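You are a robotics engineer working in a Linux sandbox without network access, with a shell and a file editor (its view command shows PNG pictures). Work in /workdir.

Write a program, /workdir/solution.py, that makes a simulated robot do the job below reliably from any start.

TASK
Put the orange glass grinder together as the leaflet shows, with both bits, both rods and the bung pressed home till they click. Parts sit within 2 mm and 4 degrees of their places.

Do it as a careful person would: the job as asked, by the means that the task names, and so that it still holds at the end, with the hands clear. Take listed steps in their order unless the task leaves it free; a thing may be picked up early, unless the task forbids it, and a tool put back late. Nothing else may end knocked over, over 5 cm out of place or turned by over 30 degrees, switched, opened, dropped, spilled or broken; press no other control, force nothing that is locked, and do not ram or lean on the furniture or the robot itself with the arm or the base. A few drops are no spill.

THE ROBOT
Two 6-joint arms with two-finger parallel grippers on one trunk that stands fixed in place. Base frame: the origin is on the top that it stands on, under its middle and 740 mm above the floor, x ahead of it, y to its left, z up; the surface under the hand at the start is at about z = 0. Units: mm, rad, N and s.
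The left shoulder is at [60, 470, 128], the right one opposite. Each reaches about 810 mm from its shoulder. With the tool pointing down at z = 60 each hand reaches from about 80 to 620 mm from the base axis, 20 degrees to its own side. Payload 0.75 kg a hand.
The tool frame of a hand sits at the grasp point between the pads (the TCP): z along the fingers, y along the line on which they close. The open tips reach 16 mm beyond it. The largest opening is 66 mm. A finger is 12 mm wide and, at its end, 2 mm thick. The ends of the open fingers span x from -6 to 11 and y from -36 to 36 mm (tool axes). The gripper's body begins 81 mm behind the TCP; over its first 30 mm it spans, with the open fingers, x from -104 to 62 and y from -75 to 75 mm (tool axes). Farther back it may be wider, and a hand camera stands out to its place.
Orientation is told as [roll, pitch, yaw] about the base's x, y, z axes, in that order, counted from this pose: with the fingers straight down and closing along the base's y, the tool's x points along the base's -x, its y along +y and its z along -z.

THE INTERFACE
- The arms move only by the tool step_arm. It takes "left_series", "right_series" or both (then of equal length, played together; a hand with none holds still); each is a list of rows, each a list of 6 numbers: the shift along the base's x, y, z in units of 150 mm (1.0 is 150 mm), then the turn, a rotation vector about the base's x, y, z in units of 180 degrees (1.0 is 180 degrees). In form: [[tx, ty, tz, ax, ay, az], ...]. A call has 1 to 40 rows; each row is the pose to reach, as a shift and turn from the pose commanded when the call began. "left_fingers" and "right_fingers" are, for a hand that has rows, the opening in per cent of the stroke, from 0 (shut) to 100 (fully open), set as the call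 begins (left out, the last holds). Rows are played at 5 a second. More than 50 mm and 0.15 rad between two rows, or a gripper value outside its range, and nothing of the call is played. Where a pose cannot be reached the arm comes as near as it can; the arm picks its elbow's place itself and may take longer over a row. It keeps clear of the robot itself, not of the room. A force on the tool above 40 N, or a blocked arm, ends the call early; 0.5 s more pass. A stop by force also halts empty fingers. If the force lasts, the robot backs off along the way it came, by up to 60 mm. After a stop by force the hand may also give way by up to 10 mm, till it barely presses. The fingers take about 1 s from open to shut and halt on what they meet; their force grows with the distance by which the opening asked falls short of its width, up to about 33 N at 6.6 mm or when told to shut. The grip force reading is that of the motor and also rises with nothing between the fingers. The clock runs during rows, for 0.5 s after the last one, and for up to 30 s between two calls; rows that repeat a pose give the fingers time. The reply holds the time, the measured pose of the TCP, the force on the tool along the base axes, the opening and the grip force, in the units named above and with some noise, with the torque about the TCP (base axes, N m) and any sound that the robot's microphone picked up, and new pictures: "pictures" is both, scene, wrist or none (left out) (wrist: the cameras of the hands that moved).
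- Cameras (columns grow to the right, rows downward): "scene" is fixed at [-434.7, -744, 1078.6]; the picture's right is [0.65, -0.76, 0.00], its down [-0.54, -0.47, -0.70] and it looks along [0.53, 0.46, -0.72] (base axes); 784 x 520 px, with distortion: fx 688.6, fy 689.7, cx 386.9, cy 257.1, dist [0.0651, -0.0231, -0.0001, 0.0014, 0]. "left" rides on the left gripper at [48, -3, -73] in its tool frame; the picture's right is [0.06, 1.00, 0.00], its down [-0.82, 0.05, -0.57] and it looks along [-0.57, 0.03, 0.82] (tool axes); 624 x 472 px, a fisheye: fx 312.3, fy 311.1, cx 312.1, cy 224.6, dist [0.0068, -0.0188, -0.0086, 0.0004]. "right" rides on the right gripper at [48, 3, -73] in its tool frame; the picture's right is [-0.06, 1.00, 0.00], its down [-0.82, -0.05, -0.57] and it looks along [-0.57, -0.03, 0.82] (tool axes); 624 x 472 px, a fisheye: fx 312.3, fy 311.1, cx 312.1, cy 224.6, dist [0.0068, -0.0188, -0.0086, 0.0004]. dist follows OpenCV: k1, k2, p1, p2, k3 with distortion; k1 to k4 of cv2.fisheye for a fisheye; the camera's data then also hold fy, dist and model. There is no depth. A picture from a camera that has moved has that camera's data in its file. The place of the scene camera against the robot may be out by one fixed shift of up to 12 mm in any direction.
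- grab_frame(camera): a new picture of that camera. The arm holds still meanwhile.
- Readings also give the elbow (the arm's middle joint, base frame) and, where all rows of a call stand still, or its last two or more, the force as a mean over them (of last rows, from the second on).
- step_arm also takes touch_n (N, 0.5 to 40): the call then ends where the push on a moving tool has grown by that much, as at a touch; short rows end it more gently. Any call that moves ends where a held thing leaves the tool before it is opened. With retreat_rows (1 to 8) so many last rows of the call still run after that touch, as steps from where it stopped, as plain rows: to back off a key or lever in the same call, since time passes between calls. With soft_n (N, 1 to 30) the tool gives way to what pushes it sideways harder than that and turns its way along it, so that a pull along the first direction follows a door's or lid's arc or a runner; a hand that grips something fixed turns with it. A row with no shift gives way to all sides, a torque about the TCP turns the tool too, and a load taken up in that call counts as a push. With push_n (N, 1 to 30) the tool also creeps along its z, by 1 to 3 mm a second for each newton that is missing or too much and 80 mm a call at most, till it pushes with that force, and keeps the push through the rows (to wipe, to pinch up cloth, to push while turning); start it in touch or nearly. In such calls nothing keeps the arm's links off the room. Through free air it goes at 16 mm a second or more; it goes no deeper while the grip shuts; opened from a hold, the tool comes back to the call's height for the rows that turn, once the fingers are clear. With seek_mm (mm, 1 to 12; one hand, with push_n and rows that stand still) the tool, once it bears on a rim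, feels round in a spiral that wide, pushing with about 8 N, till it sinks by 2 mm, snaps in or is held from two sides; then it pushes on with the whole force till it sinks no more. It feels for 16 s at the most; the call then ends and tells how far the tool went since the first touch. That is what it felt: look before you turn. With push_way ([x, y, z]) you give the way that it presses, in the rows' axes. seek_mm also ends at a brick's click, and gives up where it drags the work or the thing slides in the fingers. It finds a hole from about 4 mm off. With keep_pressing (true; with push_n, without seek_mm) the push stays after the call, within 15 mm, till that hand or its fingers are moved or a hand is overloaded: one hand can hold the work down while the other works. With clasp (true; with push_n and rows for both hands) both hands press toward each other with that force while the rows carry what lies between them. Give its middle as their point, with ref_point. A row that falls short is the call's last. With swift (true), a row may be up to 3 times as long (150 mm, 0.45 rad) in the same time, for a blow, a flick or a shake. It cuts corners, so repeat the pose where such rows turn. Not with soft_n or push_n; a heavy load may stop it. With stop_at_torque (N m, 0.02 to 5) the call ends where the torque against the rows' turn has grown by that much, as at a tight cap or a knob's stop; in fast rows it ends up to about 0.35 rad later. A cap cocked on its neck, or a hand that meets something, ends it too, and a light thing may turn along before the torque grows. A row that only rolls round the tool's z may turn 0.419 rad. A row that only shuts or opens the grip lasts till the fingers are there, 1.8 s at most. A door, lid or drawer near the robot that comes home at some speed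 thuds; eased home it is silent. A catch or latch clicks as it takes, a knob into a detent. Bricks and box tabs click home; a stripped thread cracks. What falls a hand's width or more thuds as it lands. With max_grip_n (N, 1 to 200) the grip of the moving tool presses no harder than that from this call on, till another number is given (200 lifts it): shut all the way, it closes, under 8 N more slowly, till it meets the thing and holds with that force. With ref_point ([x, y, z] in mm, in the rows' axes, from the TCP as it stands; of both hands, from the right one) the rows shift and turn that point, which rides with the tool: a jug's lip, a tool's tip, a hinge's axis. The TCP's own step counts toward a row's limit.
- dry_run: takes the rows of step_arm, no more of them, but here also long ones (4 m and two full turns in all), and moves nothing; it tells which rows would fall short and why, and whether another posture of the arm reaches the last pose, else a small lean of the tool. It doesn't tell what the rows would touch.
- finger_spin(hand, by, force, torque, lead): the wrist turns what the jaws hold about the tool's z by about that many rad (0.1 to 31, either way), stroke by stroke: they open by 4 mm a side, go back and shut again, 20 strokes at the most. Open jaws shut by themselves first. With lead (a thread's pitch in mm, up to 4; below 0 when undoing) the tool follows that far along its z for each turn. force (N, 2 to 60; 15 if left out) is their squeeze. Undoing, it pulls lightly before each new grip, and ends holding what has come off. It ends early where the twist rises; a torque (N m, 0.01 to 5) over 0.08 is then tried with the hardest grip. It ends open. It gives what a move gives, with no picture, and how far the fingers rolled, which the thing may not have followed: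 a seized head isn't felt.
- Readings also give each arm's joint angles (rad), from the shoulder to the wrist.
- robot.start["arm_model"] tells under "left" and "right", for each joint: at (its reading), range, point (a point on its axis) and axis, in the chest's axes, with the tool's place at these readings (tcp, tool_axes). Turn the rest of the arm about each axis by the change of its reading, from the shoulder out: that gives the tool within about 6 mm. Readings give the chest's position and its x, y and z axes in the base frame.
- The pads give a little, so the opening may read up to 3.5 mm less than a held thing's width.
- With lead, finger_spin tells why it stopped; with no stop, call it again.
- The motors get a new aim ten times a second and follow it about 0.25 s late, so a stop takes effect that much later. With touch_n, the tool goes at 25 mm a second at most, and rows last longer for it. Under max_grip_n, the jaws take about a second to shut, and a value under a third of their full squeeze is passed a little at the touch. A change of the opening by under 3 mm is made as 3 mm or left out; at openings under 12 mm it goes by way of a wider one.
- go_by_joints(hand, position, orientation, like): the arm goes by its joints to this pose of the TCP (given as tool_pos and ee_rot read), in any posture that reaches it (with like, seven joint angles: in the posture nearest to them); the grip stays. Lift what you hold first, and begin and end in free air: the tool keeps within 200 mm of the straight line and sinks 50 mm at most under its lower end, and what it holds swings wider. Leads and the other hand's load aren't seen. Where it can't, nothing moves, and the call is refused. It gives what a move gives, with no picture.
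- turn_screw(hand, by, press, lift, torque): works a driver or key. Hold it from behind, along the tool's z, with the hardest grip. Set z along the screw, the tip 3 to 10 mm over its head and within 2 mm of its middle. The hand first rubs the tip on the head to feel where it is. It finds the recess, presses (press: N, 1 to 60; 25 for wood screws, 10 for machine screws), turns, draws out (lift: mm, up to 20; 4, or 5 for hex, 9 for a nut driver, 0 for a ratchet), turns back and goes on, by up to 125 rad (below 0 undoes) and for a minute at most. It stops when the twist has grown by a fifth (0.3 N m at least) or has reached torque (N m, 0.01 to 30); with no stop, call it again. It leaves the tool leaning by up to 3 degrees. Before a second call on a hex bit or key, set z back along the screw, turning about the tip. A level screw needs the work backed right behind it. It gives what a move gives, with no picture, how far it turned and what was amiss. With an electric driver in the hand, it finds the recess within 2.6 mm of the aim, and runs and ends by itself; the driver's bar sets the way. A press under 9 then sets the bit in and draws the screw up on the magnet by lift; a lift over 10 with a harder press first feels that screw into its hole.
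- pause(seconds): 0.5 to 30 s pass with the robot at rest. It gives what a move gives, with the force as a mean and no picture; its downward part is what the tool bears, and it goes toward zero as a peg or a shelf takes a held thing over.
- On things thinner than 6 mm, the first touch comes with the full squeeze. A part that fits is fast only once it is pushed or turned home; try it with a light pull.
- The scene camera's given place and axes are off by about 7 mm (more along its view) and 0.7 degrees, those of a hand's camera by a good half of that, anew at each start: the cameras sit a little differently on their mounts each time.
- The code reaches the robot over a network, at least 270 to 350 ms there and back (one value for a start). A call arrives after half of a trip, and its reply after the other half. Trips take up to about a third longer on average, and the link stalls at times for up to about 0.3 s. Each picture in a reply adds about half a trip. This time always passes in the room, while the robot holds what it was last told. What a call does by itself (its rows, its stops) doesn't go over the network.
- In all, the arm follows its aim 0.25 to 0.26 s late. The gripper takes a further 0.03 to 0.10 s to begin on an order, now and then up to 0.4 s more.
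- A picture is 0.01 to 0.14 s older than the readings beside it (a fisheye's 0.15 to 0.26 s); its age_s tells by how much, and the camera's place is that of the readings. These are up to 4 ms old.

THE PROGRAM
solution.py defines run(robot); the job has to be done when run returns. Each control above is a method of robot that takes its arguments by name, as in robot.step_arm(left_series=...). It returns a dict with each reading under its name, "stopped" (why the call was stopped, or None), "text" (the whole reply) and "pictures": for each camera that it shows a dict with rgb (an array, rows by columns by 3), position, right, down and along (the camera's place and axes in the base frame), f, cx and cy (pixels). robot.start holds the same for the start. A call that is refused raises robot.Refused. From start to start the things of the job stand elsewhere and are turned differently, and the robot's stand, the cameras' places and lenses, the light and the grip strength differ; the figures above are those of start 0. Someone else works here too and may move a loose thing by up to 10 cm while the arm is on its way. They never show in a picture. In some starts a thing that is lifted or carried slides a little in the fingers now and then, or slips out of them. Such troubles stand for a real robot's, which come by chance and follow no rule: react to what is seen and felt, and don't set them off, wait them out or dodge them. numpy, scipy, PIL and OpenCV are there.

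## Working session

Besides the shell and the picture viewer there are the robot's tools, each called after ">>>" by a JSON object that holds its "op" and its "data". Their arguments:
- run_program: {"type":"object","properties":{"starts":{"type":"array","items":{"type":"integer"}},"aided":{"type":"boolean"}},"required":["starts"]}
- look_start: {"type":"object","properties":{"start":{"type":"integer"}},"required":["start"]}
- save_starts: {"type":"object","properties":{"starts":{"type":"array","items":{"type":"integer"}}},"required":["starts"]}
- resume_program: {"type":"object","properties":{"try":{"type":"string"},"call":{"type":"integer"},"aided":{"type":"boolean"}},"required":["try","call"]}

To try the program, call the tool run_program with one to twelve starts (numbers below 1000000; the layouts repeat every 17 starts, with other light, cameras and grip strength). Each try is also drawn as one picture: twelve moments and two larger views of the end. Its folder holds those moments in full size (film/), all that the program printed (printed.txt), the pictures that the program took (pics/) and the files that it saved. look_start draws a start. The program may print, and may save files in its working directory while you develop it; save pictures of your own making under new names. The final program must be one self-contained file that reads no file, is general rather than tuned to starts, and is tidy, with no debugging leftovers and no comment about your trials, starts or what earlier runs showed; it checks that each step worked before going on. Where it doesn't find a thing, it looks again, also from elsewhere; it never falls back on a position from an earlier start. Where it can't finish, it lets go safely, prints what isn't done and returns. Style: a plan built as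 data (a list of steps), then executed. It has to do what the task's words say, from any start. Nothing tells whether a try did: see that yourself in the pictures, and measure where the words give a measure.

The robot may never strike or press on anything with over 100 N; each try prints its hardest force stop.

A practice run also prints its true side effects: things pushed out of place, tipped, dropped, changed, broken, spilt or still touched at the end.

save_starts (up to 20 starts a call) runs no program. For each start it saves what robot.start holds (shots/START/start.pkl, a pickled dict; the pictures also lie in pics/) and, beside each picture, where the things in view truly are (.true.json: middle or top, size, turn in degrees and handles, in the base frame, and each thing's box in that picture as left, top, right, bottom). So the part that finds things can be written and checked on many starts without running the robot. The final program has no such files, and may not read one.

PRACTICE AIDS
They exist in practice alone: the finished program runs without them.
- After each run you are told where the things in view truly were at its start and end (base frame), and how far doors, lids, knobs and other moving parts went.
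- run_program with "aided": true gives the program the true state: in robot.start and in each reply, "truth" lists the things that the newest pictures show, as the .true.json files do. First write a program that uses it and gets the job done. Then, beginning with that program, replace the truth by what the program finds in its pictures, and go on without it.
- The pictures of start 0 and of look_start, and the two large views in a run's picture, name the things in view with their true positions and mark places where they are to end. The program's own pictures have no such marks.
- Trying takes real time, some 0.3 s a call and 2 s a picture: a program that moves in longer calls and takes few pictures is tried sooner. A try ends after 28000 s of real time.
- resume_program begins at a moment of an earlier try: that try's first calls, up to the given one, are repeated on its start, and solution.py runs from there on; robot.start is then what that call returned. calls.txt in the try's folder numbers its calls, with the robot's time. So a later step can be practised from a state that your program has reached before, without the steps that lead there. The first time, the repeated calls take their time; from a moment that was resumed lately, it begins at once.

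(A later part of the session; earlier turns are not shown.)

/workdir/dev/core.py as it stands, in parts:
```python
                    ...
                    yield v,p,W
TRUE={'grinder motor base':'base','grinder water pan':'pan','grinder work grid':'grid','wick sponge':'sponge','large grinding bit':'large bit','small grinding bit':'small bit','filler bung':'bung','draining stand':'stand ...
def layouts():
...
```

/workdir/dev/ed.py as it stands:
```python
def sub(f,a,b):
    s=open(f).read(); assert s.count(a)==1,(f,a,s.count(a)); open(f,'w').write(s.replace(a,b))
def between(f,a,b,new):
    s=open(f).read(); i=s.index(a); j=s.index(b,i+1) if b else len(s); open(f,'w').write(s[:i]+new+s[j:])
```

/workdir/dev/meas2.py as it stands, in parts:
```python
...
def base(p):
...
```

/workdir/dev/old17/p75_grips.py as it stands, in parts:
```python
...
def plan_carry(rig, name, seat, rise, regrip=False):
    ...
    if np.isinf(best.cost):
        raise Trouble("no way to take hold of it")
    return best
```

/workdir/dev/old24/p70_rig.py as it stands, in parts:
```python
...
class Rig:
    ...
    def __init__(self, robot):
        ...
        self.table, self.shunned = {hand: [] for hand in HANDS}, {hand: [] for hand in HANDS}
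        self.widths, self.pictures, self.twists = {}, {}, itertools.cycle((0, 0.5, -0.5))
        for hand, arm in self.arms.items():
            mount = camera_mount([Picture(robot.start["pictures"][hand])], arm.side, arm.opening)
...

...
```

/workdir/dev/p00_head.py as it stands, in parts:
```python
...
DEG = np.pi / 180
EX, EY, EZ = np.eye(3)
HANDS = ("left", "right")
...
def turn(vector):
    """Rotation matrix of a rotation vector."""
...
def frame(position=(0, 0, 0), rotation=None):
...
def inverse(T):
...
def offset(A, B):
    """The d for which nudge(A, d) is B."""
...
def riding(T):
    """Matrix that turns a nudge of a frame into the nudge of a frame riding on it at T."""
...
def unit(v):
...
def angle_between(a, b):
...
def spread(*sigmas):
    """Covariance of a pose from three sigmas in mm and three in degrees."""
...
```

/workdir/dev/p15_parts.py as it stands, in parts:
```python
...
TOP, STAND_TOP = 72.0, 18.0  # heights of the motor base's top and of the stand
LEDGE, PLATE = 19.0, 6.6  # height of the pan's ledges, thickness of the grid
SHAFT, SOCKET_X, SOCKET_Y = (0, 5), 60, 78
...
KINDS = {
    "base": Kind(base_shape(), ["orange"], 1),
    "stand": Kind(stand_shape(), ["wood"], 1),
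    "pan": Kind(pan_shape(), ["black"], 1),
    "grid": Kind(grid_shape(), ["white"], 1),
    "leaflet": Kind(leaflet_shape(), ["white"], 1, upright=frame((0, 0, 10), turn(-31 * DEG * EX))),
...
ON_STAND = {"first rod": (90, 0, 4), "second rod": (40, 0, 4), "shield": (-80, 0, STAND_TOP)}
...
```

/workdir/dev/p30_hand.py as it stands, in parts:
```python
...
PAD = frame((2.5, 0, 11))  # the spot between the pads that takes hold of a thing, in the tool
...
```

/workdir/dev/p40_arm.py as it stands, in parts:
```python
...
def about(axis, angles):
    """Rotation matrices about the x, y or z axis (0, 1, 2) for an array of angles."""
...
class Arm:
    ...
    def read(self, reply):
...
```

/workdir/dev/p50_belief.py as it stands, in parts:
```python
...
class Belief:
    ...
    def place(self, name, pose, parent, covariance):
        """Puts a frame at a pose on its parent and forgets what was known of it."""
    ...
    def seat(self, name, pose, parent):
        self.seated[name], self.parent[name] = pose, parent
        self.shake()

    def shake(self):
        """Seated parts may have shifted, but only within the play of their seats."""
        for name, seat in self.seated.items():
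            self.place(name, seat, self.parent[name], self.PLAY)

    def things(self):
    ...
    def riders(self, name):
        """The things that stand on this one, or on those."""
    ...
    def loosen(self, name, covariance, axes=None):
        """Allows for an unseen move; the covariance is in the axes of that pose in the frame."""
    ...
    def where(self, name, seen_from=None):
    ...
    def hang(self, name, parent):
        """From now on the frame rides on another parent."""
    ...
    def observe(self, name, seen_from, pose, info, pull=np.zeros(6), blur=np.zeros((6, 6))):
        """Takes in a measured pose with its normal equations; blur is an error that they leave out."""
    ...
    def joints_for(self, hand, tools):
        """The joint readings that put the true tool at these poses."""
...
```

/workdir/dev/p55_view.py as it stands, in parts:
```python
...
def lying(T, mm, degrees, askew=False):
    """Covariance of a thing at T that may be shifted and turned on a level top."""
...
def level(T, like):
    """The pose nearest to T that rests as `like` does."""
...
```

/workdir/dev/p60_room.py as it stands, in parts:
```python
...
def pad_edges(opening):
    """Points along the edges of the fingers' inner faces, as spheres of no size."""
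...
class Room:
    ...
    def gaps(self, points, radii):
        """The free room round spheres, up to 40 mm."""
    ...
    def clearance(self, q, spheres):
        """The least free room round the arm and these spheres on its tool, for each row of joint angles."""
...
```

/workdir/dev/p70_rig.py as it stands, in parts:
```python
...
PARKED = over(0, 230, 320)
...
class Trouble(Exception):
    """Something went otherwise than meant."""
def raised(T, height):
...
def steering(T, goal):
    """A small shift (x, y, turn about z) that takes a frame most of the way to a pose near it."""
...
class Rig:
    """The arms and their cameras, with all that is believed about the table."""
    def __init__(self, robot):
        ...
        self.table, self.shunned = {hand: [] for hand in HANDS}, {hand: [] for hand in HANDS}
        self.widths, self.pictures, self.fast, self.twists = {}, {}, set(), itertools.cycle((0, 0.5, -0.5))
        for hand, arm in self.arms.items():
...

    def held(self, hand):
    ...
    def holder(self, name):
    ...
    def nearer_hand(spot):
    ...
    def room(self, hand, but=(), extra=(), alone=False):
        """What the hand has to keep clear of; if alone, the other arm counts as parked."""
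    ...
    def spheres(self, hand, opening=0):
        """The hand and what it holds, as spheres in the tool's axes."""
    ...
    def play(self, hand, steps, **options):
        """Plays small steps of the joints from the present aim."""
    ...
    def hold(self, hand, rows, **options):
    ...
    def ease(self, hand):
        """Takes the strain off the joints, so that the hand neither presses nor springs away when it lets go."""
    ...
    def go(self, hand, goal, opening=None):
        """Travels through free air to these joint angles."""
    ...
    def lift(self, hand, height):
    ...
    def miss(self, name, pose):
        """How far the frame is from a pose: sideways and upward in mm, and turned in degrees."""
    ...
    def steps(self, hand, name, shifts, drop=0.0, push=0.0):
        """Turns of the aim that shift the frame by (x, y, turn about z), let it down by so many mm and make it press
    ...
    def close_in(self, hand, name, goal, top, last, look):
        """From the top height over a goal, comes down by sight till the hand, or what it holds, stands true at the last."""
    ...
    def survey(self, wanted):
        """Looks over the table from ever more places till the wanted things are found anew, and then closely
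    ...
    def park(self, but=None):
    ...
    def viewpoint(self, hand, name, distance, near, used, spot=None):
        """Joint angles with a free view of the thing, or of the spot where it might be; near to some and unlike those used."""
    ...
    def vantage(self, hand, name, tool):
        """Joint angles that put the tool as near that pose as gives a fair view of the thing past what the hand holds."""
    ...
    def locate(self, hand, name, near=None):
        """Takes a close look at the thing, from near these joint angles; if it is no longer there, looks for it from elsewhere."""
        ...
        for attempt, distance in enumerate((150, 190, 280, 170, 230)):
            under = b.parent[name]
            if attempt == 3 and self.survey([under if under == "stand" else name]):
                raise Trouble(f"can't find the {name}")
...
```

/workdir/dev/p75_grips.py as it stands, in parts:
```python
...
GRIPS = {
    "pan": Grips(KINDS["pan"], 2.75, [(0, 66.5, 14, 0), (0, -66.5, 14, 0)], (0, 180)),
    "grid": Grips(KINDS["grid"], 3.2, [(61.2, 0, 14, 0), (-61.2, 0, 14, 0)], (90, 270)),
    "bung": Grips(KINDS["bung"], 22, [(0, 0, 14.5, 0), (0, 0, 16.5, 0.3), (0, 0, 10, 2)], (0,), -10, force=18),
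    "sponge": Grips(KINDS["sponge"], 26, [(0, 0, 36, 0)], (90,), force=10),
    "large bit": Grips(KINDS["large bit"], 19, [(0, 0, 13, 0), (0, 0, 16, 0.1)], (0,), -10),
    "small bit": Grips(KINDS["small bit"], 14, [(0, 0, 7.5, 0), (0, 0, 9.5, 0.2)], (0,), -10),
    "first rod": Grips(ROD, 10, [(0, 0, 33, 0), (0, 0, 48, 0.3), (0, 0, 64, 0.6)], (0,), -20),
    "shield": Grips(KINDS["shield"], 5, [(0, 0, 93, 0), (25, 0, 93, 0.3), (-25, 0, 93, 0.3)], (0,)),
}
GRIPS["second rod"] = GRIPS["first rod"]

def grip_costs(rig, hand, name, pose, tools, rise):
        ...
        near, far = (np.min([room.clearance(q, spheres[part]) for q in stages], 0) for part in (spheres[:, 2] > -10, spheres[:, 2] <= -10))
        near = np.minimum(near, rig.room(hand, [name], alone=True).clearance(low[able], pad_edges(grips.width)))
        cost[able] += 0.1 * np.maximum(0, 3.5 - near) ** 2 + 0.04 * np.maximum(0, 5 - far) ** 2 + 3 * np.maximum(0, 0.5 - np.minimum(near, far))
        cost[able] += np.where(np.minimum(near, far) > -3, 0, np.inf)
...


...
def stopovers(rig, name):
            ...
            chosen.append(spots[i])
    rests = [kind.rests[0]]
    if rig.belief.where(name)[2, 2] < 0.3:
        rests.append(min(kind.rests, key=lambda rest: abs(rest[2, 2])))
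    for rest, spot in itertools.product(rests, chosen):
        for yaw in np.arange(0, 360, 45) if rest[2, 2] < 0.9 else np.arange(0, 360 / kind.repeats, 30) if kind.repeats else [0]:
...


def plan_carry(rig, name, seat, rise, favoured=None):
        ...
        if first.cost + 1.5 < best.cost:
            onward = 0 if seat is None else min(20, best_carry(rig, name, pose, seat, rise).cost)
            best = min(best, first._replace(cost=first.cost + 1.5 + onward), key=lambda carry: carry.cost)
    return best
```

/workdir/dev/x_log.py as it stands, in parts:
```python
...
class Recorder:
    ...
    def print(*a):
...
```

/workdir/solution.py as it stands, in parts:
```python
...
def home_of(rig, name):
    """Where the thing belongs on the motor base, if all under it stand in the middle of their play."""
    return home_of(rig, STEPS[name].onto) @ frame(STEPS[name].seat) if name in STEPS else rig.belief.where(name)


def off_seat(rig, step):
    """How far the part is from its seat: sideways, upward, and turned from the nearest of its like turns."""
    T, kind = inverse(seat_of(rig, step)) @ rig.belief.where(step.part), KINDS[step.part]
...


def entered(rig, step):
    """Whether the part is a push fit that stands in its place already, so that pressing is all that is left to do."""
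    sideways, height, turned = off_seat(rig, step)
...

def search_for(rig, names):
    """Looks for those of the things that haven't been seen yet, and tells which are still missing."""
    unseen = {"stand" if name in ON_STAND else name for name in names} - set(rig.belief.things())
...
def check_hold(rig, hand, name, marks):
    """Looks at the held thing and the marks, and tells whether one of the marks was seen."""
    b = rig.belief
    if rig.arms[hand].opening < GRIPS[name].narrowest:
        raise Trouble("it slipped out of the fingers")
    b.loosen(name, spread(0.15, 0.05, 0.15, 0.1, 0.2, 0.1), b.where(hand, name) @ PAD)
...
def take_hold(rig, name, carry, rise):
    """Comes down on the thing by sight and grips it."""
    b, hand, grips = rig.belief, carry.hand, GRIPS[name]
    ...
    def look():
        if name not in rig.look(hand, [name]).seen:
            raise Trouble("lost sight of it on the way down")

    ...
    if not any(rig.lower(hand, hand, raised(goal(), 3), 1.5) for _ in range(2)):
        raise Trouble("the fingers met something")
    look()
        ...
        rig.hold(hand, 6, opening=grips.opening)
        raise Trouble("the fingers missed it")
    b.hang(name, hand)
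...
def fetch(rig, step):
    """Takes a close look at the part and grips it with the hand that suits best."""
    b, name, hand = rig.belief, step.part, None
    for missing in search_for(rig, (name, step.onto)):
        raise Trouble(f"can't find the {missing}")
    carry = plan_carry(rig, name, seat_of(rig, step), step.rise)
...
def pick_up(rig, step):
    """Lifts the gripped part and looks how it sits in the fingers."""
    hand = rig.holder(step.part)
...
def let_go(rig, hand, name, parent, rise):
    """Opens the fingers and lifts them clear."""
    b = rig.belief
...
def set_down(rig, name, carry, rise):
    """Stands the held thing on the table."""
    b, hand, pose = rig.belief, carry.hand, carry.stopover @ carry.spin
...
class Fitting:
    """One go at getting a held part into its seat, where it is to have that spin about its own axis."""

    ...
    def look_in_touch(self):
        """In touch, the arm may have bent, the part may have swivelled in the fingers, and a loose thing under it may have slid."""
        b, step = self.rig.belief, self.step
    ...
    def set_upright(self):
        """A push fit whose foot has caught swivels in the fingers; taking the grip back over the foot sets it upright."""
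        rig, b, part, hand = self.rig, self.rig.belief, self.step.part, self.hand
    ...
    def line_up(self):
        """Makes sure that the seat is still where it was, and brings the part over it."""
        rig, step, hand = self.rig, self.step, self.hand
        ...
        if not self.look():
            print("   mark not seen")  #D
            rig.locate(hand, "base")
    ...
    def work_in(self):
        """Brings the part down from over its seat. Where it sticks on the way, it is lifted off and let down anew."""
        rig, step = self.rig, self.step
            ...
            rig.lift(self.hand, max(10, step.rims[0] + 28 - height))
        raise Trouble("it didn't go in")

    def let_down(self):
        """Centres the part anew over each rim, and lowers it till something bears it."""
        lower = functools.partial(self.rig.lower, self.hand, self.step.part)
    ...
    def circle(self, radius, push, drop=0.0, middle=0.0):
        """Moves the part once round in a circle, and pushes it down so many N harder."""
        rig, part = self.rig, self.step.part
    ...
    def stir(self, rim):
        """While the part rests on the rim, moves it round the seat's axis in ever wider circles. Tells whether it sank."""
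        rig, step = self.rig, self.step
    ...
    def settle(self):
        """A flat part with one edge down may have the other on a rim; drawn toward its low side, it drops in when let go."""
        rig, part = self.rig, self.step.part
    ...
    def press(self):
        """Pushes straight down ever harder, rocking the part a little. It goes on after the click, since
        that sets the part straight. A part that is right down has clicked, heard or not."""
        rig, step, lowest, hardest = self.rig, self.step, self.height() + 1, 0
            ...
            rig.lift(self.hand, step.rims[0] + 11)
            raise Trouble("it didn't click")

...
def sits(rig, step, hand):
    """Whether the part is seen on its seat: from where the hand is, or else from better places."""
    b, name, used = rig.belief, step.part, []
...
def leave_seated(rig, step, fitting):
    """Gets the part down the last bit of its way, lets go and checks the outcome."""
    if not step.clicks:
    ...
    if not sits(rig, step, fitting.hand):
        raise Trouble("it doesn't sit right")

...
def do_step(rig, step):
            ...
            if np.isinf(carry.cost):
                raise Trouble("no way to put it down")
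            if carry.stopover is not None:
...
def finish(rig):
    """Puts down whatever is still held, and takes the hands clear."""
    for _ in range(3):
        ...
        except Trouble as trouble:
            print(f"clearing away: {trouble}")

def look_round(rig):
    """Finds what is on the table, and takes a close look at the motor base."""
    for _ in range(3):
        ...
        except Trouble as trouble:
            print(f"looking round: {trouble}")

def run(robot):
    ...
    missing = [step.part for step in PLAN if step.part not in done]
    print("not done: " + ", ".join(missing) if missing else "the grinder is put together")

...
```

```bash
cd /workdir/dev; mkdir -p old30; cp p??_*.py old30/; cat > p80_job.py <<'EOF'


# ------------------------------------------------------------------ the job

# A part goes onto another thing at a seat, straight down from `rise` above it. On the way it can catch at the
# heights `rims`; there it is moved round in circles as wide as `stir`. From within `short` of the seat, a loose
# part settles by itself, and one that `clicks` is pressed home.
Part = collections.namedtuple("Part", "name onto seat rise rims stir short clicks")
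PARTS = {part.name: part for part in [
    Part("pan", "base", (0, -15, TOP), 86, (52.5, 21.5, 6), 6, 4.5, False),
    Part("grid", "pan", (0, 0, LEDGE), 68, (33.5, 6.3), 6, 4.5, False),
    Part("bung", "grid", (36, -40, PLATE - 7), 45, (7,), 2.5, 7.5, True),
    Part("sponge", "grid", (0, 37.5, 3.6 - LEDGE), 58, (22,), 0, 11, False),
    Part("large bit", "base", (*SHAFT, TOP + 22), 66, (30.5,), 5, 13, True),
    Part("small bit", "base", (*SHAFT, TOP + 44.6), 56, (8,), 3, 9, True),
    Part("first rod", "base", (SOCKET_X, SOCKET_Y, TOP - 14), 70, (14,), 5, 6, True),
    Part("second rod", "base", (-SOCKET_X, SOCKET_Y, TOP - 14), 70, (14,), 5, 6, True),
    Part("shield", "base", (0, SOCKET_Y, TOP + 10), 86, (51,), 6, 11, False),
]}
ATTEMPTS = 12


def seat_of(rig, part):
    return rig.belief.where(part.onto) @ frame(part.seat)


def home_of(rig, name):
    """Where the thing belongs on the motor base, if all under it stand in the middle of their play."""
    return home_of(rig, PARTS[name].onto) @ frame(PARTS[name].seat) if name in PARTS else rig.belief.where(name)


def off_seat(rig, part):
    """How far the part is from its seat: sideways, upward, and turned from the nearest of its like turns."""
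    T, kind = inverse(seat_of(rig, part)) @ rig.belief.where(part.name), KINDS[part.name]
    turned = min(np.linalg.norm(offset(T, spin)[3:]) for spin in GRIPS[part.name].turns) if kind.repeats else angle_between(T[:3, 2], EZ)
    return np.hypot(*T[:2, 3]), T[2, 3], turned / DEG


def off_middle(rig, part):
    """How far an edge of the part is from where it belongs on the motor base, sideways."""
    d = offset(home_of(rig, part.name), rig.belief.where(part.name))
    return np.hypot(*d[:2]) + abs(d[5]) * KINDS[part.name].size.max() / 2


def entered(rig, part):
    """Whether the part is a push fit that stands in its place already, so that pressing is all that is left to do."""
    sideways, height, turned = off_seat(rig, part)
    if sideways > 6:
        rig.fast.discard(part.name)
    return part.name in rig.fast or part.clicks and sideways < 2 and height < 3.5 and turned < 10


def search_for(rig, names):
    """Looks for those of the things that haven't been seen yet, and tells which are still missing."""
    unseen = {"stand" if name in ON_STAND else name for name in names} - set(rig.belief.things())
    return rig.survey(unseen) if unseen else []


def look_at_base(rig):
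    """Takes a close look at the motor base and at what is on it."""
    rig.belief.shake()
    rig.locate(rig.nearer_hand(rig.belief.where("base")[:3, 3]), "base")


def check_hold(rig, hand, name, marks):
    """Looks at the held thing and the marks, and tells whether one of the marks was seen."""
    b = rig.belief
    if rig.arms[hand].opening < GRIPS[name].narrowest:
        raise Trouble("it slipped out of the fingers")
    b.loosen(name, spread(0.15, 0.05, 0.15, 0.1, 0.2, 0.1), b.where(hand, name) @ PAD)
    seen = rig.look(hand, marks + [name]).seen
    if name not in seen or marks and marks[0] not in seen: print("      only", seen)  #D
    return any(mark in seen for mark in marks)


def take_hold(rig, name, carry, rise):
    """Comes down on the thing by sight and grips it."""
    b, hand, grips = rig.belief, carry.hand, GRIPS[name]

    def goal():
        return b.where(name) @ carry.grip

    def look():
        if name not in rig.look(hand, [name]).seen:
            raise Trouble("lost sight of it on the way down")

    rig.go(hand, b.joints_for(hand, raised(goal(), rise)), grips.opening)
    rig.close_in(hand, hand, goal, rise, 20, look)
    if not any(rig.lower(hand, hand, raised(goal(), 3), 1.5) for _ in range(2)):
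        raise Trouble("the fingers met something")
    look()
    rig.lower(hand, hand, goal(), 0.6)
    print("   grasp", np.round(rig.miss(hand, goal()), 2))  #D
    rig.hold(hand, 8, opening=0, max_grip_n=grips.force)
    if not grips.narrowest < rig.arms[hand].opening < grips.width + 2.5:
        rig.hold(hand, 6, opening=grips.opening)
        raise Trouble("the fingers missed it")
    b.hang(name, hand)
    rig.widths[hand], pad = grips.width, carry.grip @ PAD
    b.loosen(name, spread(0.3, 2, 0.3, 2, 0.7, 3), pad)
    pinch = np.diag(1 / np.square([np.inf, 0.15, np.inf, 0.4 * DEG, np.inf, 0.4 * DEG]))
    b.observe(name, hand, inverse(carry.grip), riding(pad).T @ pinch @ riding(pad))


def fetch(rig, part):
    """Takes a close look at the part and grips it with the hand that suits best."""
    b, name, hand = rig.belief, part.name, None
    for missing in search_for(rig, (name, part.onto)):
        raise Trouble(f"can't find the {missing}")
    carry = plan_carry(rig, name, seat_of(rig, part), part.rise)
    for _ in range(3):
        if hand is None or carry.hand not in (hand, None):
            hand = carry.hand or rig.nearer_hand(b.where(name)[:3, 3])
            rig.locate(hand, name, b.joints_for(hand, b.where(name) @ carry.grip) if carry.hand else None)
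            carry = plan_carry(rig, name, seat_of(rig, part), part.rise, hand)
            if carry.hand: print(name, carry.hand, round(carry.cost, 2), "tilt", round(np.degrees(np.arcsin(carry.grip[2, 0]))), "at", (carry.grip @ PAD)[:3, 3].round(), carry.stopover is not None)  #D
    if np.isinf(carry.cost):
        raise Trouble("no way to take hold of it")
    rig.park(but=carry.hand)
    take_hold(rig, name, carry, part.rise)


def pick_up(rig, part):
    """Lifts the gripped part and looks how it sits in the fingers."""
    hand = rig.holder(part.name)
    rig.lift(hand, part.rise)
    rig.belief.loosen(hand, rig.belief.BEND)
    check_hold(rig, hand, part.name, [])


def let_go(rig, hand, name, parent, rise):
    """Opens the fingers and lifts them clear."""
    b = rig.belief
    rig.hold(hand, 6, opening=GRIPS[name].opening)
    b.hang(name, parent)
    b.loosen(name, spread(0.7, 0.7, 1, 1, 1, 1))
    if parent in b.seated:
        b.loosen(parent, b.PLAY)
    rig.lift(hand, min(rise, 60))


def set_down(rig, name, carry, rise):
    """Stands the held thing on the table."""
    b, hand, pose = rig.belief, carry.hand, carry.stopover @ carry.spin
    rig.go(hand, b.joints_for(hand, raised(pose, 40) @ b.where(hand, name)))
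    rig.close_in(hand, name, lambda: pose, 40, 3, lambda: check_hold(rig, hand, name, []))
    rig.lower(hand, name, raised(pose, -20))
    rig.ease(hand)
    let_go(rig, hand, name, None, rise)


class Fitting:
    """One go at getting a held part into its seat, where it is to have that spin about its own axis."""

    EIGHTHS = np.arange(9) * np.pi / 4
    CIRCLE = np.vstack([np.c_[np.cos(EIGHTHS), np.sin(EIGHTHS), 0.003 * np.sin(2 * EIGHTHS)], np.zeros((2, 3))])

    def __init__(self, rig, part, spin=np.eye(4)):
        self.rig, self.part, self.name, self.hand, self.spin = rig, part, part.name, rig.holder(part.name), spin
        self.marks = ["base"] + ["grid"] * ("grid" in rig.belief.seated) + ["pan"] * (part.onto == "pan")

    def goal(self, height=0):
        return raised(seat_of(self.rig, self.part) @ self.spin, height)

    def height(self):
        return off_seat(self.rig, self.part)[1]

    def move(self, shifts, drop=0.0, push=0.0):
        """Plays small shifts of the part, and tells why if they were stopped."""
        return self.rig.play(self.hand, self.rig.steps(self.hand, self.name, np.array(shifts), drop, push))

    def look(self):
        return check_hold(self.rig, self.hand, self.name, self.marks)

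    def look_in_touch(self):
        """In touch, the arm may have bent, the part may have swivelled in the fingers, and a loose thing under it may have slid."""
        b = self.rig.belief
        b.loosen(self.hand, b.BEND / 4)
        b.loosen(self.name, spread(0, 0, 0.3, 0, 1.5, 0), b.where(self.hand, self.name) @ PAD)
        if self.part.onto in b.seated:
            b.loosen(self.part.onto, b.PLAY)
        return self.look()

    def set_upright(self):
        """A push fit whose foot has caught swivels in the fingers; taking the grip back over the foot sets it upright."""
        b, hand = self.rig.belief, self.hand
        T, grip = b.where(self.name), b.where(hand) @ PAD
        across = unit(np.cross(grip[:3, 1], EZ))
        lean, lever = T[:3, 2] @ across, (inverse(T) @ grip)[2, 3]
        if self.part.clicks and abs(lean) > 4.5 * DEG and lever > 3:
            way = -np.sign(lean) * across
            for _ in range(14):
                self.move([0.6 * way] * 2)
                moved = (b.where(hand) @ PAD - grip)[:3, 3] @ way
                if moved > abs(lean) * lever - 0.2:
                    break
            b.pose[self.name] = inverse(b.where(hand)) @ frame(T[:3, 3], turn(np.cross(EZ, way) * moved / lever) @ T[:3, :3])
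            self.look_in_touch()
            print("   upright", np.round((lean / DEG, lever, _, moved), 1), np.round(off_seat(self.rig, self.part), 1))  #D

    def line_up(self):
        """Makes sure that the seat is still where it was, and brings the part over it."""
        rig, hand = self.rig, self.hand

        def above():
            return self.goal(self.part.rise) @ rig.belief.where(hand, self.name)

        rig.belief.shake()
        rig.go(hand, rig.vantage(hand, self.part.onto, above()))
        if not self.look():
            print("   mark not seen")  #D
            rig.locate(hand, "base")
        rig.go(hand, rig.belief.joints_for(hand, above()))

    def work_in(self):
        """Brings the part down from over its seat. Where it sticks on the way, it is lifted off and let down anew."""
        rig, part = self.rig, self.part
        for top in (part.rise, part.rims[0] + 28, part.rims[0] + 28):
            rig.close_in(self.hand, self.name, self.goal, top, part.rims[0] + 11, self.look)
            self.let_down()
            print("   felt", np.round(off_seat(rig, part), 1), rig.arms[self.hand].force)  #D
            rig.ease(self.hand)
            self.look_in_touch()
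            sideways, height, turned = off_seat(rig, part)
            print("   seen", np.round((sideways, height, turned), 1), "CLICK" * (self.name in rig.fast))  #D
            if self.name in rig.fast or -5 < height < part.short and sideways < 4 and turned < 8:
                return
            rig.lift(self.hand, max(10, part.rims[0] + 28 - height))
        raise Trouble("it didn't go in")

    def let_down(self):
        """Centres the part anew over each rim, and lowers it till something bears it."""
        lower = functools.partial(self.rig.lower, self.hand, self.name)
        for rim in self.part.rims:
            if lower(self.goal(rim + 5), 1.0):
                self.look()
                lower(self.goal(rim + 2.5), 0.45)
                print("   rim", rim, np.round(self.rig.miss(self.name, self.goal(rim)), 2))  #D
                lower(self.goal(rim - 4), np.inf)
            if not self.stir(rim):
                return
        lower(self.goal(-8), np.inf if self.part.onto in self.rig.belief.seated else None)

    def circle(self, radius, push, drop=0.0, middle=0.0):
        """Moves the part once round in a circle, and pushes it down so many N harder."""
        stopped = self.move(radius * self.CIRCLE + middle, drop, push)
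        self.look_in_touch()
        print("   circle", radius, push, np.round(off_seat(self.rig, self.part), 1), self.rig.arms[self.hand].force, "CLICK" * (self.name in self.rig.fast), stopped or "")  #D
        self.set_upright()
        return not stopped

    def stir(self, rim):
        """While the part rests on the rim, moves it round the seat's axis in ever wider circles. Tells whether it sank."""
        self.look_in_touch()
        self.set_upright()
        for radius in (1.5, 2, 2.5, 3, 3.5, 4, 5, 6):
            middle = steering(self.rig.belief.where(self.name), self.goal())
            if radius > self.part.stir or self.height() < rim - 2 or not self.circle(radius, 1, middle=middle):
                break
        return self.height() < rim - 2

    def settle(self):
        """A flat part with one edge down may have the other on a rim; drawn toward its low side, it drops in when let go."""
        T = self.rig.belief.where(self.name)
        if np.abs(T[2, :2]) @ KINDS[self.name].size[:2] > 4:
            print("   draw")  #D
            self.move(np.outer(np.r_[1:6, 5, 5], unit(T[:3, 2] * (1, 1, 0))))
            self.rig.ease(self.hand)

    def press(self):
        """Pushes straight down ever harder, rocking the part a little. It goes on after the click, since
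        that sets the part straight. A part that is right down has clicked, heard or not."""
        rig, lowest, hardest = self.rig, self.height() + 1, 0
        for count in range(11):
            (_, height, turned), fast = off_seat(rig, self.part), self.name in rig.fast
            force = rig.arms[self.hand].force
            hardest = max(hardest, force[2], np.linalg.norm(force) - (2 if fast else 6))
            if fast and hardest > 24 and turned < 2.5 and count > 2 or not fast and height > 4 and turned > 12:
                break
            if not self.circle(1.3, 4 * (hardest < 27), np.clip(lowest - height, 0, 8)):
                break
            lowest = min(lowest, height)
        _, height, turned = off_seat(rig, self.part)
        if height < 1.6 and turned < 4:
            rig.fast.add(self.name)
        rig.ease(self.hand)
        if self.name not in rig.fast:
            rig.lift(self.hand, self.part.rims[0] + 11)
            raise Trouble("it didn't click")

    def draw_to_middle(self):
        """Slides the part on its seat to where it belongs on the motor base."""
        rig = self.rig
        for _ in range(4):
            seen = self.look_in_touch()
            print("   middle", seen, np.round(offset(home_of(rig, self.name), rig.belief.where(self.name)) / [1, 1, 1, DEG, DEG, DEG], 2))  #D
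            if not seen or off_middle(rig, self.part) < 0.6:
                break
            for _ in range(3):
                self.move([steering(rig.belief.where(self.name), home_of(rig, self.name))] * 2)
        rig.ease(self.hand)


def sits(rig, part, hand):
    """Whether the part is seen on its seat: from where the hand is, or else from better places."""
    b, name, used = rig.belief, part.name, []
    for limit in (1.5, 2.0, 2.6):
        if used:
            b.loosen(name, spread(1, 1, 1, 1.5, 1.5, 1.5))
            q = rig.viewpoint(hand, name, 140, used[-1], used)
            rig.go(hand, used[-1] if q is None else q, 66)
        used.append(rig.arms[hand].joints)
        seen = name in rig.look(hand, ["base", name]).seen
        sideways, height, turned = off_seat(rig, part)
        print("   after", seen, np.round(off_seat(rig, part), 2))  #D
        corner = abs(height - 0.6) + np.abs(b.where(name)[2, :2]) @ KINDS[name].size[:2] / 2
        if seen and max(0.9 * sideways, 0.7 * corner, 0.75 * turned) < limit:
            return True
    return False


def leave_seated(rig, part, fitting):
    """Gets the part down the last bit of its way, lets go and checks the outcome."""
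    if part.clicks:
        fitting.press()
    else:
        fitting.settle()
    let_go(rig, fitting.hand, part.name, part.onto, part.rise)
    if not sits(rig, part, fitting.hand):
        raise Trouble("it doesn't sit right")


def back_off(rig):
    """After trouble: notes what has left the fingers, lets go of what is fast or seated, and lifts the hands clear."""
    b = rig.belief
    for hand, arm in rig.arms.items():
        part = PARTS.get(rig.held(hand))
        if part:
            rig.hold(hand, 3)
        if part and (part.name in rig.fast or part.name in rig.done):
            let_go(rig, hand, part.name, part.onto, 30)
        elif part and arm.opening < GRIPS[part.name].narrowest:
            if off_seat(rig, part)[0] < 12:
                b.place(part.name, frame(part.seat), part.onto, spread(1, 1, 3, 3, 3, 3))
            else:
                T = level(b.where(part.name), np.eye(4))
                b.place(part.name, T, None, lying(T, 30, 30))
        for _ in range(4):
            if rig.room(hand).clearance(arm.joints[None], rig.spheres(hand))[0] < 15:
                rig.lift(hand, 30)


def note(rig, part, trouble):
    """Tells of the trouble, and shuns the posture in which it came about."""
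    print(f"{part.name}: {trouble}")
    for hand, arm in rig.arms.items():
        if np.abs(arm.joints - PARKED).max() > 0.1:
            rig.shunned[hand].append(arm.joints)


def put_in(rig, part):
    """Gets a part to its seat, and tells whether the job can go on. Where something goes wrong
    it tries anew; a part that is fast is set straight twice at most."""
    name, tries, mends = part.name, 0, 0
    for attempt in range(ATTEMPTS):
        try:
            if attempt:
                back_off(rig)
            if mends > 2:
                break
            if not rig.holder(name):
                fetch(rig, part)
                if entered(rig, part):
                    spin = frame(rotation=level(rig.belief.where(name, part.onto), np.eye(4))[:3, :3])
                    leave_seated(rig, part, Fitting(rig, part, spin))
                    rig.done.add(name)
                    break
                pick_up(rig, part)
                tries = 0
            carry = plan_carry(rig, name, seat_of(rig, part) if tries < 2 else None, part.rise)
            if np.isinf(carry.cost):
                raise Trouble("no way to put it down")
            if carry.stopover is not None:
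                set_down(rig, name, carry, part.rise)
                continue
            fitting, tries = Fitting(rig, part, carry.spin), tries + 1
            fitting.line_up()
            fitting.work_in()
            leave_seated(rig, part, fitting)
            rig.done.add(name)
            break
        except Trouble as trouble:
            note(rig, part, trouble)
            mends += name in rig.fast
    return name in rig.done or name in rig.fast and not rig.holder(name)


def centre(rig, part):
    """The pan and the grid have too much play together; a part that stands off the middle is drawn there."""
    for attempt in range(4):
        try:
            back_off(rig)
            rig.belief.seat(part.name, frame(part.seat), part.onto)
            look_at_base(rig)
            print("   off middle", np.round(offset(home_of(rig, part.name), rig.belief.where(part.name)) / [1, 1, 1, DEG, DEG, DEG], 2), round(off_middle(rig, part), 2))  #D
            if off_middle(rig, part) < 1.4 or attempt > 1:
                break
            fetch(rig, part)
            del rig.belief.seated[part.name]
            Fitting(rig, part).draw_to_middle()
        except Trouble as trouble:
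            note(rig, part, trouble)
    return not rig.holder(part.name)


def finish(rig):
    """Puts down whatever is still held, and takes the hands clear."""
    for _ in range(3):
        try:
            back_off(rig)
            for name in filter(None, map(rig.held, HANDS)):
                carry = plan_carry(rig, name, None, 50)
                if np.isfinite(carry.cost):
                    set_down(rig, name, carry, 50)
            return rig.park()
        except Trouble as trouble:
            print(f"clearing away: {trouble}")


def look_round(rig):
    """Finds what is on the table, and takes a close look at the motor base."""
    for _ in range(3):
        try:
            missing = search_for(rig, KINDS)
            if "base" not in missing:
                look_at_base(rig)
            if not missing:
                return
        except Trouble as trouble:
            print(f"looking round: {trouble}")


PLAN = [
    (put_in, "pan"),
    (put_in, "grid"),
    (put_in, "bung"),
    (centre, "grid"),
    (put_in, "sponge"),
    (centre, "grid"),
    (put_in, "large bit"),
    (put_in, "small bit"),
    (put_in, "first rod"),
    (put_in, "second rod"),
    (put_in, "shield"),
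]


def run(robot):
    rig = Rig(robot)
    look_round(rig)
    for action, name in PLAN:
        part, rig.shunned = PARTS[name], {hand: [] for hand in HANDS}
        if not action(rig, part):
            break
        rig.belief.seat(name, frame(part.seat), part.onto)
    finish(rig)
    missing = [name for name in PARTS if name not in rig.done]
    print("not done: " + ", ".join(missing) if missing else "the grinder is put together")
EOF
python - <<'EOF'
from ed import *
sub("p70_rig.py", "self.widths, self.pictures, self.fast, self.twists = {}, {}, set(), itertools.cycle((0, 0.5, -0.5))",
 "self.widths, self.pictures, self.twists = {}, {}, itertools.cycle((0, 0.5, -0.5))\n        self.fast, self.done = set(), set()  # the parts that have clicked, and those that were seen to sit well")
sub("p75_grips.py", """        near = np.minimum(near, rig.room(hand, [name], alone=True).clearance(low[able], pad_edges(grips.width)))
""", """        others = rig.room(hand, [name], alone=True)
        near = np.minimum(near, others.clearance(low[able], pad_edges(grips.width)))
        sight = np.linspace(b.pose[hand + " camera"][:, 3], PAD[:, 3], 16)[:-3] @ tools[able][:, :3].transpose(0, 2, 1)
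        cost[able] += np.clip(0.25 * (6 - others.gaps(sight, 0).min(1)), 0, 1.5)
""")
sub("p75_grips.py", """    rests = [kind.rests[0]]
    if rig.belief.where(name)[2, 2] < 0.3:
        rests.append(min(kind.rests, key=lambda rest: abs(rest[2, 2])))
""", """    rests = kind.rests[:1]
    if rig.holder(name) or rig.belief.where(name)[2, 2] < 0.3:
        rests += [rest for rest in kind.rests if abs(rest[2, 2]) < 0.1][:1]
""")
sub("p75_grips.py", """            onward = 0 if seat is None else min(20, best_carry(rig, name, pose, seat, rise).cost)
""", """            onward = 3 * (1 - pose[2, 2]) if seat is None else min(20, best_carry(rig, name, pose, seat, rise).cost)
""")
EOF
cat x_log.py; cat t_lying.py; cat t_plan.py; cat core.py; cat mk.sh
```

```text
import pickle, time, traceback, os
_run = run
class Recorder:
    def __init__(s, robot):
        s.robot, s.Refused, s.start, s.log = robot, robot.Refused, robot.start, []
    def pack(s, r):
        r = dict(r); r['pictures'] = {k: {**d, 'rgb': cv2.imencode('.png', d['rgb'])[1]} for k, d in (r.get('pictures') or {}).items()}
        return r
    def __getattr__(s, name):
        def call(**k):
            r = getattr(s.robot, name)(**k); s.log.append((name, k, s.pack(r))); return r
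        return call
_print = print
_views = []
_learn, _view, _sight = View.learn, Rig.view, View.sight
def learn(s, name, sight, limit=60):
    ok = _learn(s, name, sight, limit)
    px = s.picture.project(apply(sight.fit.pose, sight.fit.outline.points)) if sight.fit and hasattr(sight.fit, 'each') else None
    s.notes.append(dict(name=name, ok=ok, score=sight.score, agreement=sight.agreement, share=sight.share, support=sight.support, surprise=getattr(sight, 'surprise', -1), px=px,
        merit=None if px is None else sight.fit.each, pose=sight.fit.pose if sight.fit else None, info=sight.fit.info if sight.fit else None,
        where={n: s.belief.where(n) for n in s.belief.things() + [s.hand, s.camera]}, doubt=s.belief.doubt(name, s.hand)))
    return ok
def view(s, hand):
    v = _view(s, hand); v.notes = []; _views.append(dict(call=len(s.robot.log), hand=hand, notes=v.notes, held=s.held(hand))); return v
View.learn, Rig.view = learn, view
def run(robot):
    global print
    rec = Recorder(robot)
    notes = open('notes.txt', 'w')
    def print(*a):
        _print(f'[{len(rec.log)}]', *a, file=notes, flush=True)
        if not str(a[0]).startswith(' ') and len(a) < 5: _print(f'[{len(rec.log)}]', *a)
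    try: _run(rec)
    except Exception: _print(traceback.format_exc())
    pickle.dump(dict(start=rec.pack(robot.start), log=rec.log, views=_views), open('log.pkl', 'wb'))
"""t_lying.py NAME REST N : plans for a thing moved at random and resting so"""
from core import *
import sys,time
name,rest,N=sys.argv[1],int(sys.argv[2]),int(sys.argv[3])
rng=np.random.default_rng(1); step=[s for s in PLAN if s.part==name][0]; out=[]; t0=time.time()
def scene(k):
    rig=fake_rig(k); b=rig.belief
    if name in ON_STAND: b.hang(name,None)
    for s in PLAN[:PLAN.index(step)]: b.place(s.part,frame(s.seat),s.onto,spread(*[.1]*6)); b.seated[s.part]=frame(s.seat)
    return rig
cases=[(14,(409,331),y) for y in (166,-14,76,-104)]*(name=='bung')+[(i%17,None,None) for i in range(N) if name in layouts()[i%17] or name in ON_STAND]
for k,xy,yaw in cases:
    rig=scene(k); b=rig.belief; home=b.where(name)[:2,3]
    while True:
        a=rng.uniform(0,2*np.pi); p=np.array(xy) if xy else home+rng.uniform(50,95)*np.array([np.cos(a),np.sin(a)])
        T=frame(rotation=turn(EZ*(yaw if xy else rng.uniform(0,360))*DEG))@KINDS[name].rests[rest]; T[:2,3]+=p-apply(T,KINDS[name].middle)[:2]
        if xy or rig.room('left',[name]).gaps(np.array([[*p,45.0]]),0)[0]>KINDS[name].size[:2].max()/2+20 and min(s.distance(apply(bk,[[*p,10.0]]))[0] for s,bk,*_ in rig.room('left',[name]).things)>KINDS[name].size[:2].max()/2+12: break
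    b.place(name,T,None,spread(*[.1]*6)); chain=[]
    for _ in range(4):
        c=plan_carry(rig,name,seat_of(rig,step),step.rise)
        chain.append(f"{c.cost:.1f}" + ('' if c.hand is None else c.hand[0]+f"{np.degrees(np.arctan2(c.grip[2,0],-c.grip[2,2])):.0f}") + ('' if c.stopover is None else 'U' if c.stopover[2,2]>.9 else 'L'))
        if c.stopover is None: break
        b.place(name,c.stopover@c.spin,None,spread(*[.1]*6))
    out.append(f"{k}:"+'>'.join(chain))
print(' '.join(out)); print('inf',sum('inf' in o for o in out),'of',len(out),time.time()-t0)
from core import *
import sys,time
for k in map(int,sys.argv[1:]):
    rig=fake_rig(k); b=rig.belief; line=[]; t0=time.time()
    for st in PLAN:
        if st.part in b.pose:
            c=plan_carry(rig,st.part,seat_of(rig,st),st.rise)
            if c.hand:
                tilt=np.degrees(np.arcsin((c.grip[:3,0])[2]))
                s=f"{st.part[:7]} {c.hand[0]} {c.cost:.1f} t{tilt:.0f}{'*' if c.stopover is not None else ''}"
                if st.part=='large bit': s+=' z%.0f cam%.1f'%((c.grip@PAD)[2,3],(c.spin@c.grip)[1,0])
                line.append(s)
            else: line.append(st.part+' NONE')
        b.place(st.part,frame(st.seat),st.onto,spread(1,1,1,1,1,1))
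    print(k,' | '.join(line),round(time.time()-t0),flush=True)
import glob,json,pickle,os
_d=os.path.dirname(os.path.abspath(__file__))
for _f in sorted(glob.glob(_d+'/p[0-9][0-9]_*.py')): exec(compile(open(_f).read(),_f,'exec'))
from scipy.optimize import least_squares
np.set_printoptions(precision=2,suppress=True,linewidth=200)
R0=np.diag([-1.,1,-1])
def loadpic(f):
    j=json.load(open(f[:-4]+'.json')); j['rgb']=cv2.imread(f)[:,:,::-1].copy(); return j
def toolT(r,h): return frame(r[h+'_tool_pos'],Rotation.from_euler('xyz',r[h+'_ee_rot']).as_matrix()@R0)
def grid_(ims,n):
    ims=list(ims)
    while len(ims)%n: ims.append(ims[0]*0)
    return np.vstack([np.hstack(ims[i:i+n]) for i in range(0,len(ims),n)])
def draw(pic,fits,sc=2,alpha=1.4):
    im=cv2.resize(cv2.convertScaleAbs(pic.rgb[:,:,::-1],alpha=alpha),None,fx=sc,fy=sc,interpolation=cv2.INTER_CUBIC)
    for f in fits:
        if not hasattr(f,'each'): continue
        px=pic.project(apply(f.pose,f.outline.points))
        for p,m in zip(px,f.each):
            q=(p+.5)*sc-.5
            cv2.circle(im,(int(q[0]*8),int(q[1]*8)),8,(0,255,0) if m>.3 else (255,0,255),-1,cv2.LINE_AA,3)
    return im
def gn(res,v,iters=3,h=1e-4,c=2.0):
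    v=np.array(v,float)
    for _ in range(iters):
        r=res(v); J=np.array([(res(v+h*e)-r)/h for e in np.eye(len(v))]).T
        for k in range(3):
            rr=r if k==0 else r+J@d
            w=1/(1+(rr/c)**2) if c else np.ones(len(r))
            H=(J.T*w)@J; d=-np.linalg.solve(H,J.T@(w*r))
        v=v+d
    return v,res(v),np.linalg.inv(H)

def loadlog(d):
    L=pickle.load(open(f'/workdir/runs/{d}/log.pkl','rb'))
    for e in L['log']:
        if 'pic' in e: e['pic']['rgb']=cv2.imdecode(e['pic']['rgb'],1)
    return L
def crop(im,px,half,size=240):
    M=np.array([[size/2/half,0,size/2-px[0]*size/2/half],[0,size/2/half,size/2-px[1]*size/2/half]])
    return cv2.warpAffine(im,M,(size,size),flags=cv2.INTER_CUBIC)
class Done(BaseException): pass
class Replay:
    class Refused(Exception): pass
    def __init__(s,run,upto=10**9):
        s.L=pickle.load(open(f'/workdir/runs/{run}/log.pkl','rb')); s.start=s.unpack(s.L['start']); s.log=[]; s.upto=upto; s.strict=True
    def unpack(s,r): return {**r,'pictures':{k:{**d,'rgb':cv2.imdecode(d['rgb'],1)} for k,d in r['pictures'].items()}}
    def __getattr__(s,name):
        def call(**k):
            if len(s.log)>=min(s.upto,len(s.L['log'])): raise Done()
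            n,k0,r=s.L['log'][len(s.log)]
            if n!=name or set(k)!=set(k0):
                print('diverged at',len(s.log)+1,name,n); raise Done()
            s.log.append(0); return s.unpack(r)
        return call
def relook(run,rig=None,upto=10**9):
    """yields (call, rig, hand) for each picture of a run, with the arms' readings kept up"""
    R=Replay(run); rig=Rig(R)
    for i,(n,k,r) in enumerate(R.L['log']):
        if i>=upto: break
        if n=='grab_frame':
            R.log=[0]*i; yield i+1,rig,k['camera']
        else:
            a=rig.arms[k.get('hand') or ('left' if 'left_series' in k else 'right')]; a.read(r); rig.belief.track(a)
def logged_views(run,pick):
    """yields (view record, picture, where) for logged looks for which pick(record) holds"""
    L=pickle.load(open(f'/workdir/runs/{run}/log.pkl','rb')); table={h:[] for h in HANDS}; opening={h:66 for h in HANDS}; views={v['call']:v for v in L['views']}
    for i,(n,k,r) in enumerate(L['log'],1):
        for h in HANDS: opening[h]=r.get(h+'_grip_width',opening[h])
        if i in views:
            v=views[i]; h=v['hand']
            if len(table[h])<4 or (v['notes'] and pick(v)):
                d=r['pictures'][h]; d={**d,'rgb':cv2.imdecode(d['rgb'],1)}
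                if len(table[h])<4:
                    rgb=d['rgb'].astype(float).reshape(-1,3)[::7]; table[h].append(rgb[(rgb[:,1]>1.2*rgb[:,0]+3)&(rgb[:,2]>1.15*rgb[:,0])])
                if v['notes'] and pick(v):
                    p=Picture(d,COLOURS['table'][:3]/np.median(np.vstack(table[h]),0)); W=v['notes'][-1]['where']
                    mask_fingers(p,inverse(W[h])@W[h+' camera'],GRIPS[v['held']].width if v['held'] else opening[h])
                    yield v,p,W
TRUE={'grinder motor base':'base','grinder water pan':'pan','grinder work grid':'grid','wick sponge':'sponge','large grinding bit':'large bit','small grinding bit':'small bit','filler bung':'bung','draining stand':'stand','grinder leaflet':'leaflet'}
def layouts():
    out=[]
    for l in open('/workdir/tmp/truth.txt'):
        if l[0]!=' ': out.append({}); continue
        m=re.match(r' +([a-z ]+) (\(.*\)) (\[.*\]) (\S+) (\S+)',l)
        if m[1] in TRUE: out[-1][TRUE[m[1]]]=(eval(m[2]),float(m[4]),float(m[5]))
    return out
def fake_rig(k):
    class R: start=pickle.load(open(f'/workdir/shots/{k}/start.pkl','rb'))
    rig=Rig(R); b=rig.belief
    for n,(c,yaw,tilt) in layouts()[k].items():
        rest=KINDS[n].rests[0 if not tilt else 1 if tilt<60 else 2]
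        T=frame(rotation=turn(EZ*yaw*DEG))@rest
        if n=='leaflet': T=frame((c[0],c[1],0))@T@frame(); T[:2,3]-=apply(frame(rotation=turn(EZ*yaw*DEG)),(0,90,0))[:2]
        else: T[:2,3]+=np.array(c[:2])-apply(T,KINDS[n].middle)[:2]
        b.place(n,T,None,spread(1,1,1,1,1,1))
    for n,s in ON_STAND.items(): b.place(n,frame(s),'stand',spread(1,1,1,1,1,1))
    for a in rig.arms.values(): a.joints=PARKED.copy(); b.track(a)
    return rig
#!/bin/bash
cd /workdir/dev; cat p[0-9][0-9]_*.py "$@" > /workdir/solution.py
```

```bash
cd /workdir/dev; export OMP_NUM_THREADS=1; python - <<'EOF'
from ed import *
sub("p50_belief.py", """        self.seated[name], self.parent[name] = pose, parent
""", """        self.seated[name] = pose, parent
""")
sub("p50_belief.py", """            self.place(name, seat, self.parent[name], self.PLAY)
""", """            self.place(name, *seat, self.PLAY)
""")
sub("p70_rig.py", """            under = b.parent[name]
            if attempt == 3""", """            under = next((thing for thing in ("base", "stand") if name in b.riders(thing)), None)
            if attempt == 3""")
sub("t_lying.py", "step=[s for s in PLAN if s.part==name][0]", "step=PARTS[name]; PLAN=list(PARTS.values())")
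sub("t_lying.py", "b.place(s.part,frame(s.seat),s.onto,spread(*[.1]*6)); b.seated[s.part]=frame(s.seat)", "b.seat(s.name,frame(s.seat),s.onto)")
import re
s=open("t_plan.py").read().replace("st.part","st.name").replace("in PLAN","in PARTS.values()"); open("t_plan.py","w").write(s)
EOF
grep -n "seated" p??_*.py; (python t_plan.py 0 1 2 3 4 5 6 7 8 > /tmp/a.txt &  python t_plan.py 9 10 11 12 13 14 15 16 > /tmp/b.txt; wait); cat /tmp/a.txt /tmp/b.txt
```

```text
p50_belief.py:16:        self.errors, self.joints, self.seated, self.scores = {}, {}, {}, {}
p50_belief.py:34:        self.seated[name] = pose, parent
p50_belief.py:39:        for name, seat in self.seated.items():
p55_view.py:199:        if name in belief.seated:
p80_job.py:137:    if parent in b.seated:
p80_job.py:160:        self.marks = ["base"] + ["grid"] * ("grid" in rig.belief.seated) + ["pan"] * (part.onto == "pan")
p80_job.py:180:        if self.part.onto in b.seated:
p80_job.py:242:        lower(self.goal(-8), np.inf if self.part.onto in self.rig.belief.seated else None)
p80_job.py:322:def leave_seated(rig, part, fitting):
p80_job.py:334:    """After trouble: notes what has left the fingers, lets go of what is fast or seated, and lifts the hands clear."""
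p80_job.py:375:                    leave_seated(rig, part, Fitting(rig, part, spin))
p80_job.py:389:            leave_seated(rig, part, fitting)
p80_job.py:409:            del rig.belief.seated[part.name]
0 pan l 0.4 t-15 | grid r 0.4 t0 | bung r 0.3 t-7 | sponge r 0.0 t0 | large b r 0.2 t-15 z13 cam-1.0 | small b r 0.3 t-7 | first r r 0.1 t-30 | second  l 0.0 t-15 | shield l 1.0 t-45 8
1 pan l 0.1 t0 | grid r 0.3 t0 | bung l 0.3 t-15 | sponge r 0.0 t0 | large b r 0.5 t0 z16 cam1.0 | small b r 0.2 t-7 | first r l 0.1 t-30 | second  l 0.1 t-22 | shield l 1.9 t0* 14
2 pan l 0.2 t-7 | grid r 0.3 t0 | bung l 0.3 t-15 | sponge r 0.1 t0 | large b r 0.1 t-15 z13 cam-1.0 | small b r 0.3 t-7 | first r l 0.1 t-22 | second  l 0.0 t-15 | shield l 0.3 t-22 11
3 pan l 0.0 t0 | grid r 0.5 t0 | bung l 2.8 t-60 | sponge r 0.0 t0 | large b r 1.3 t7 z16 cam1.0 | small b r 0.2 t-7 | first r l 0.0 t-15 | second  l 0.0 t-15 | shield l 3.3 t-45* 14
4 pan l 0.4 t7 | grid r 0.4 t0 | bung l 0.3 t-15 | sponge r 0.2 t7 | large b r 0.1 t-15 z13 cam-1.0 | small b r 0.3 t-7 | first r l 0.5 t-37 | second  l 0.0 t-15 | shield l 0.9 t38 7
5 pan l 0.3 t-7 | grid r 0.3 t0 | bung r 0.3 t0 | sponge r 0.0 t0 | large b r 1.7 t15 z16 cam1.0 | small b r 0.2 t-7 | first r l 0.1 t-22 | second  l 0.0 t-15 | shield l 0.3 t-22 9
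6 pan l 0.5 t-15 | grid r 0.3 t0 | bung r 0.3 t0 | sponge r 0.2 t0 | large b r 0.1 t-15 z13 cam-1.0 | small b r 0.2 t-7 | first r l 0.0 t-15 | second  l 0.0 t-15 | shield l 0.7 t-30 10
7 pan l 0.6 t22 | grid r 0.3 t0 | bung l 0.3 t-15 | sponge r 0.1 t7 | small b r 0.5 t0 | first r l 0.3 t-38 | second  l 0.0 t-15 | shield l 0.7 t-38 5
8 pan l 0.3 t7 | grid r 1.1 t15 | bung l 0.3 t-7 | sponge r 0.4 t22 | large b l 1.9 t-7 z16 cam1.0 | small b l 0.3 t-15 | first r l 0.0 t-15 | second  l 0.0 t-15 | shield l 0.3 t-22 9
9 pan l 0.3 t-15 | grid r 0.3 t0 | bung l 0.6 t-22 | sponge r 0.2 t7 | large b r 0.1 t-15 z13 cam-1.0 | small b r 0.3 t-7 | first r l 0.7 t-38 | second  l 0.0 t-15 | shield l 0.9 t38 7
10 pan l 0.2 t-7 | grid r 0.3 t0 | bung l 0.5 t-22 | sponge r 2.6 t45* | large b r 0.1 t-15 z13 cam-1.0 | small b r 0.2 t-7 | first r l 0.0 t-15 | second  l 0.0 t-15 | shield l 0.3 t-22 11
11 pan l 0.0 t0 | grid r 1.1 t-15 | bung l 0.4 t-22 | sponge l 0.6 t22 | large b r 1.0 t-7 z16 cam1.0 | small b l 0.2 t-15 | first r l 0.0 t-15 | second  l 0.0 t-15 | shield l 0.3 t-22 9
12 pan l 0.4 t7 | grid r 0.3 t0 | bung l 1.0 t-38 | sponge r 1.0 t22 | large b r 0.1 t-15 z13 cam-1.0 | small b r 0.3 t-7 | first r r 0.0 t-15 | second  r 0.0 t-22 | shield l 0.2 t-15 11
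13 pan l 0.0 t0 | grid r 0.4 t0 | bung l 0.3 t-7 | sponge r 0.5 t15 | large b r 0.3 t-15 z13 cam-1.0 | small b r 0.4 t-15 | first r l 0.0 t-15 | second  l 0.0 t-15 | shield l 0.2 t-15 9
14 pan l 0.2 t0 | grid r 0.4 t0 | bung l 0.5 t-22 | sponge r 0.6 t22 | large b l 0.2 t-22 z13 cam-0.9 | small b r 0.5 t-22 | first r l 0.0 t-15 | second  l 0.0 t-15 | shield l 0.4 t-22 8
15 pan l 0.1 t0 | grid r 0.4 t0 | bung l 17.8 t-53 | sponge r 0.1 t-7 | large b l 0.9 t-38 z16 cam-0.8 | small b r 0.2 t-7 | first r l 0.0 t-15 | second  l 0.0 t-15 | shield l 2.9 t-45* 18
16 pan l 0.4 t-7 | grid r 0.3 t0 | bung r 0.3 t-15 | sponge r 0.5 t30 | large b r 0.1 t-15 z13 cam-1.0 | small b r 1.0 t15 | first r l 0.1 t-22 | second  l 0.0 t-15 | shield l 0.3 t-22 10
```

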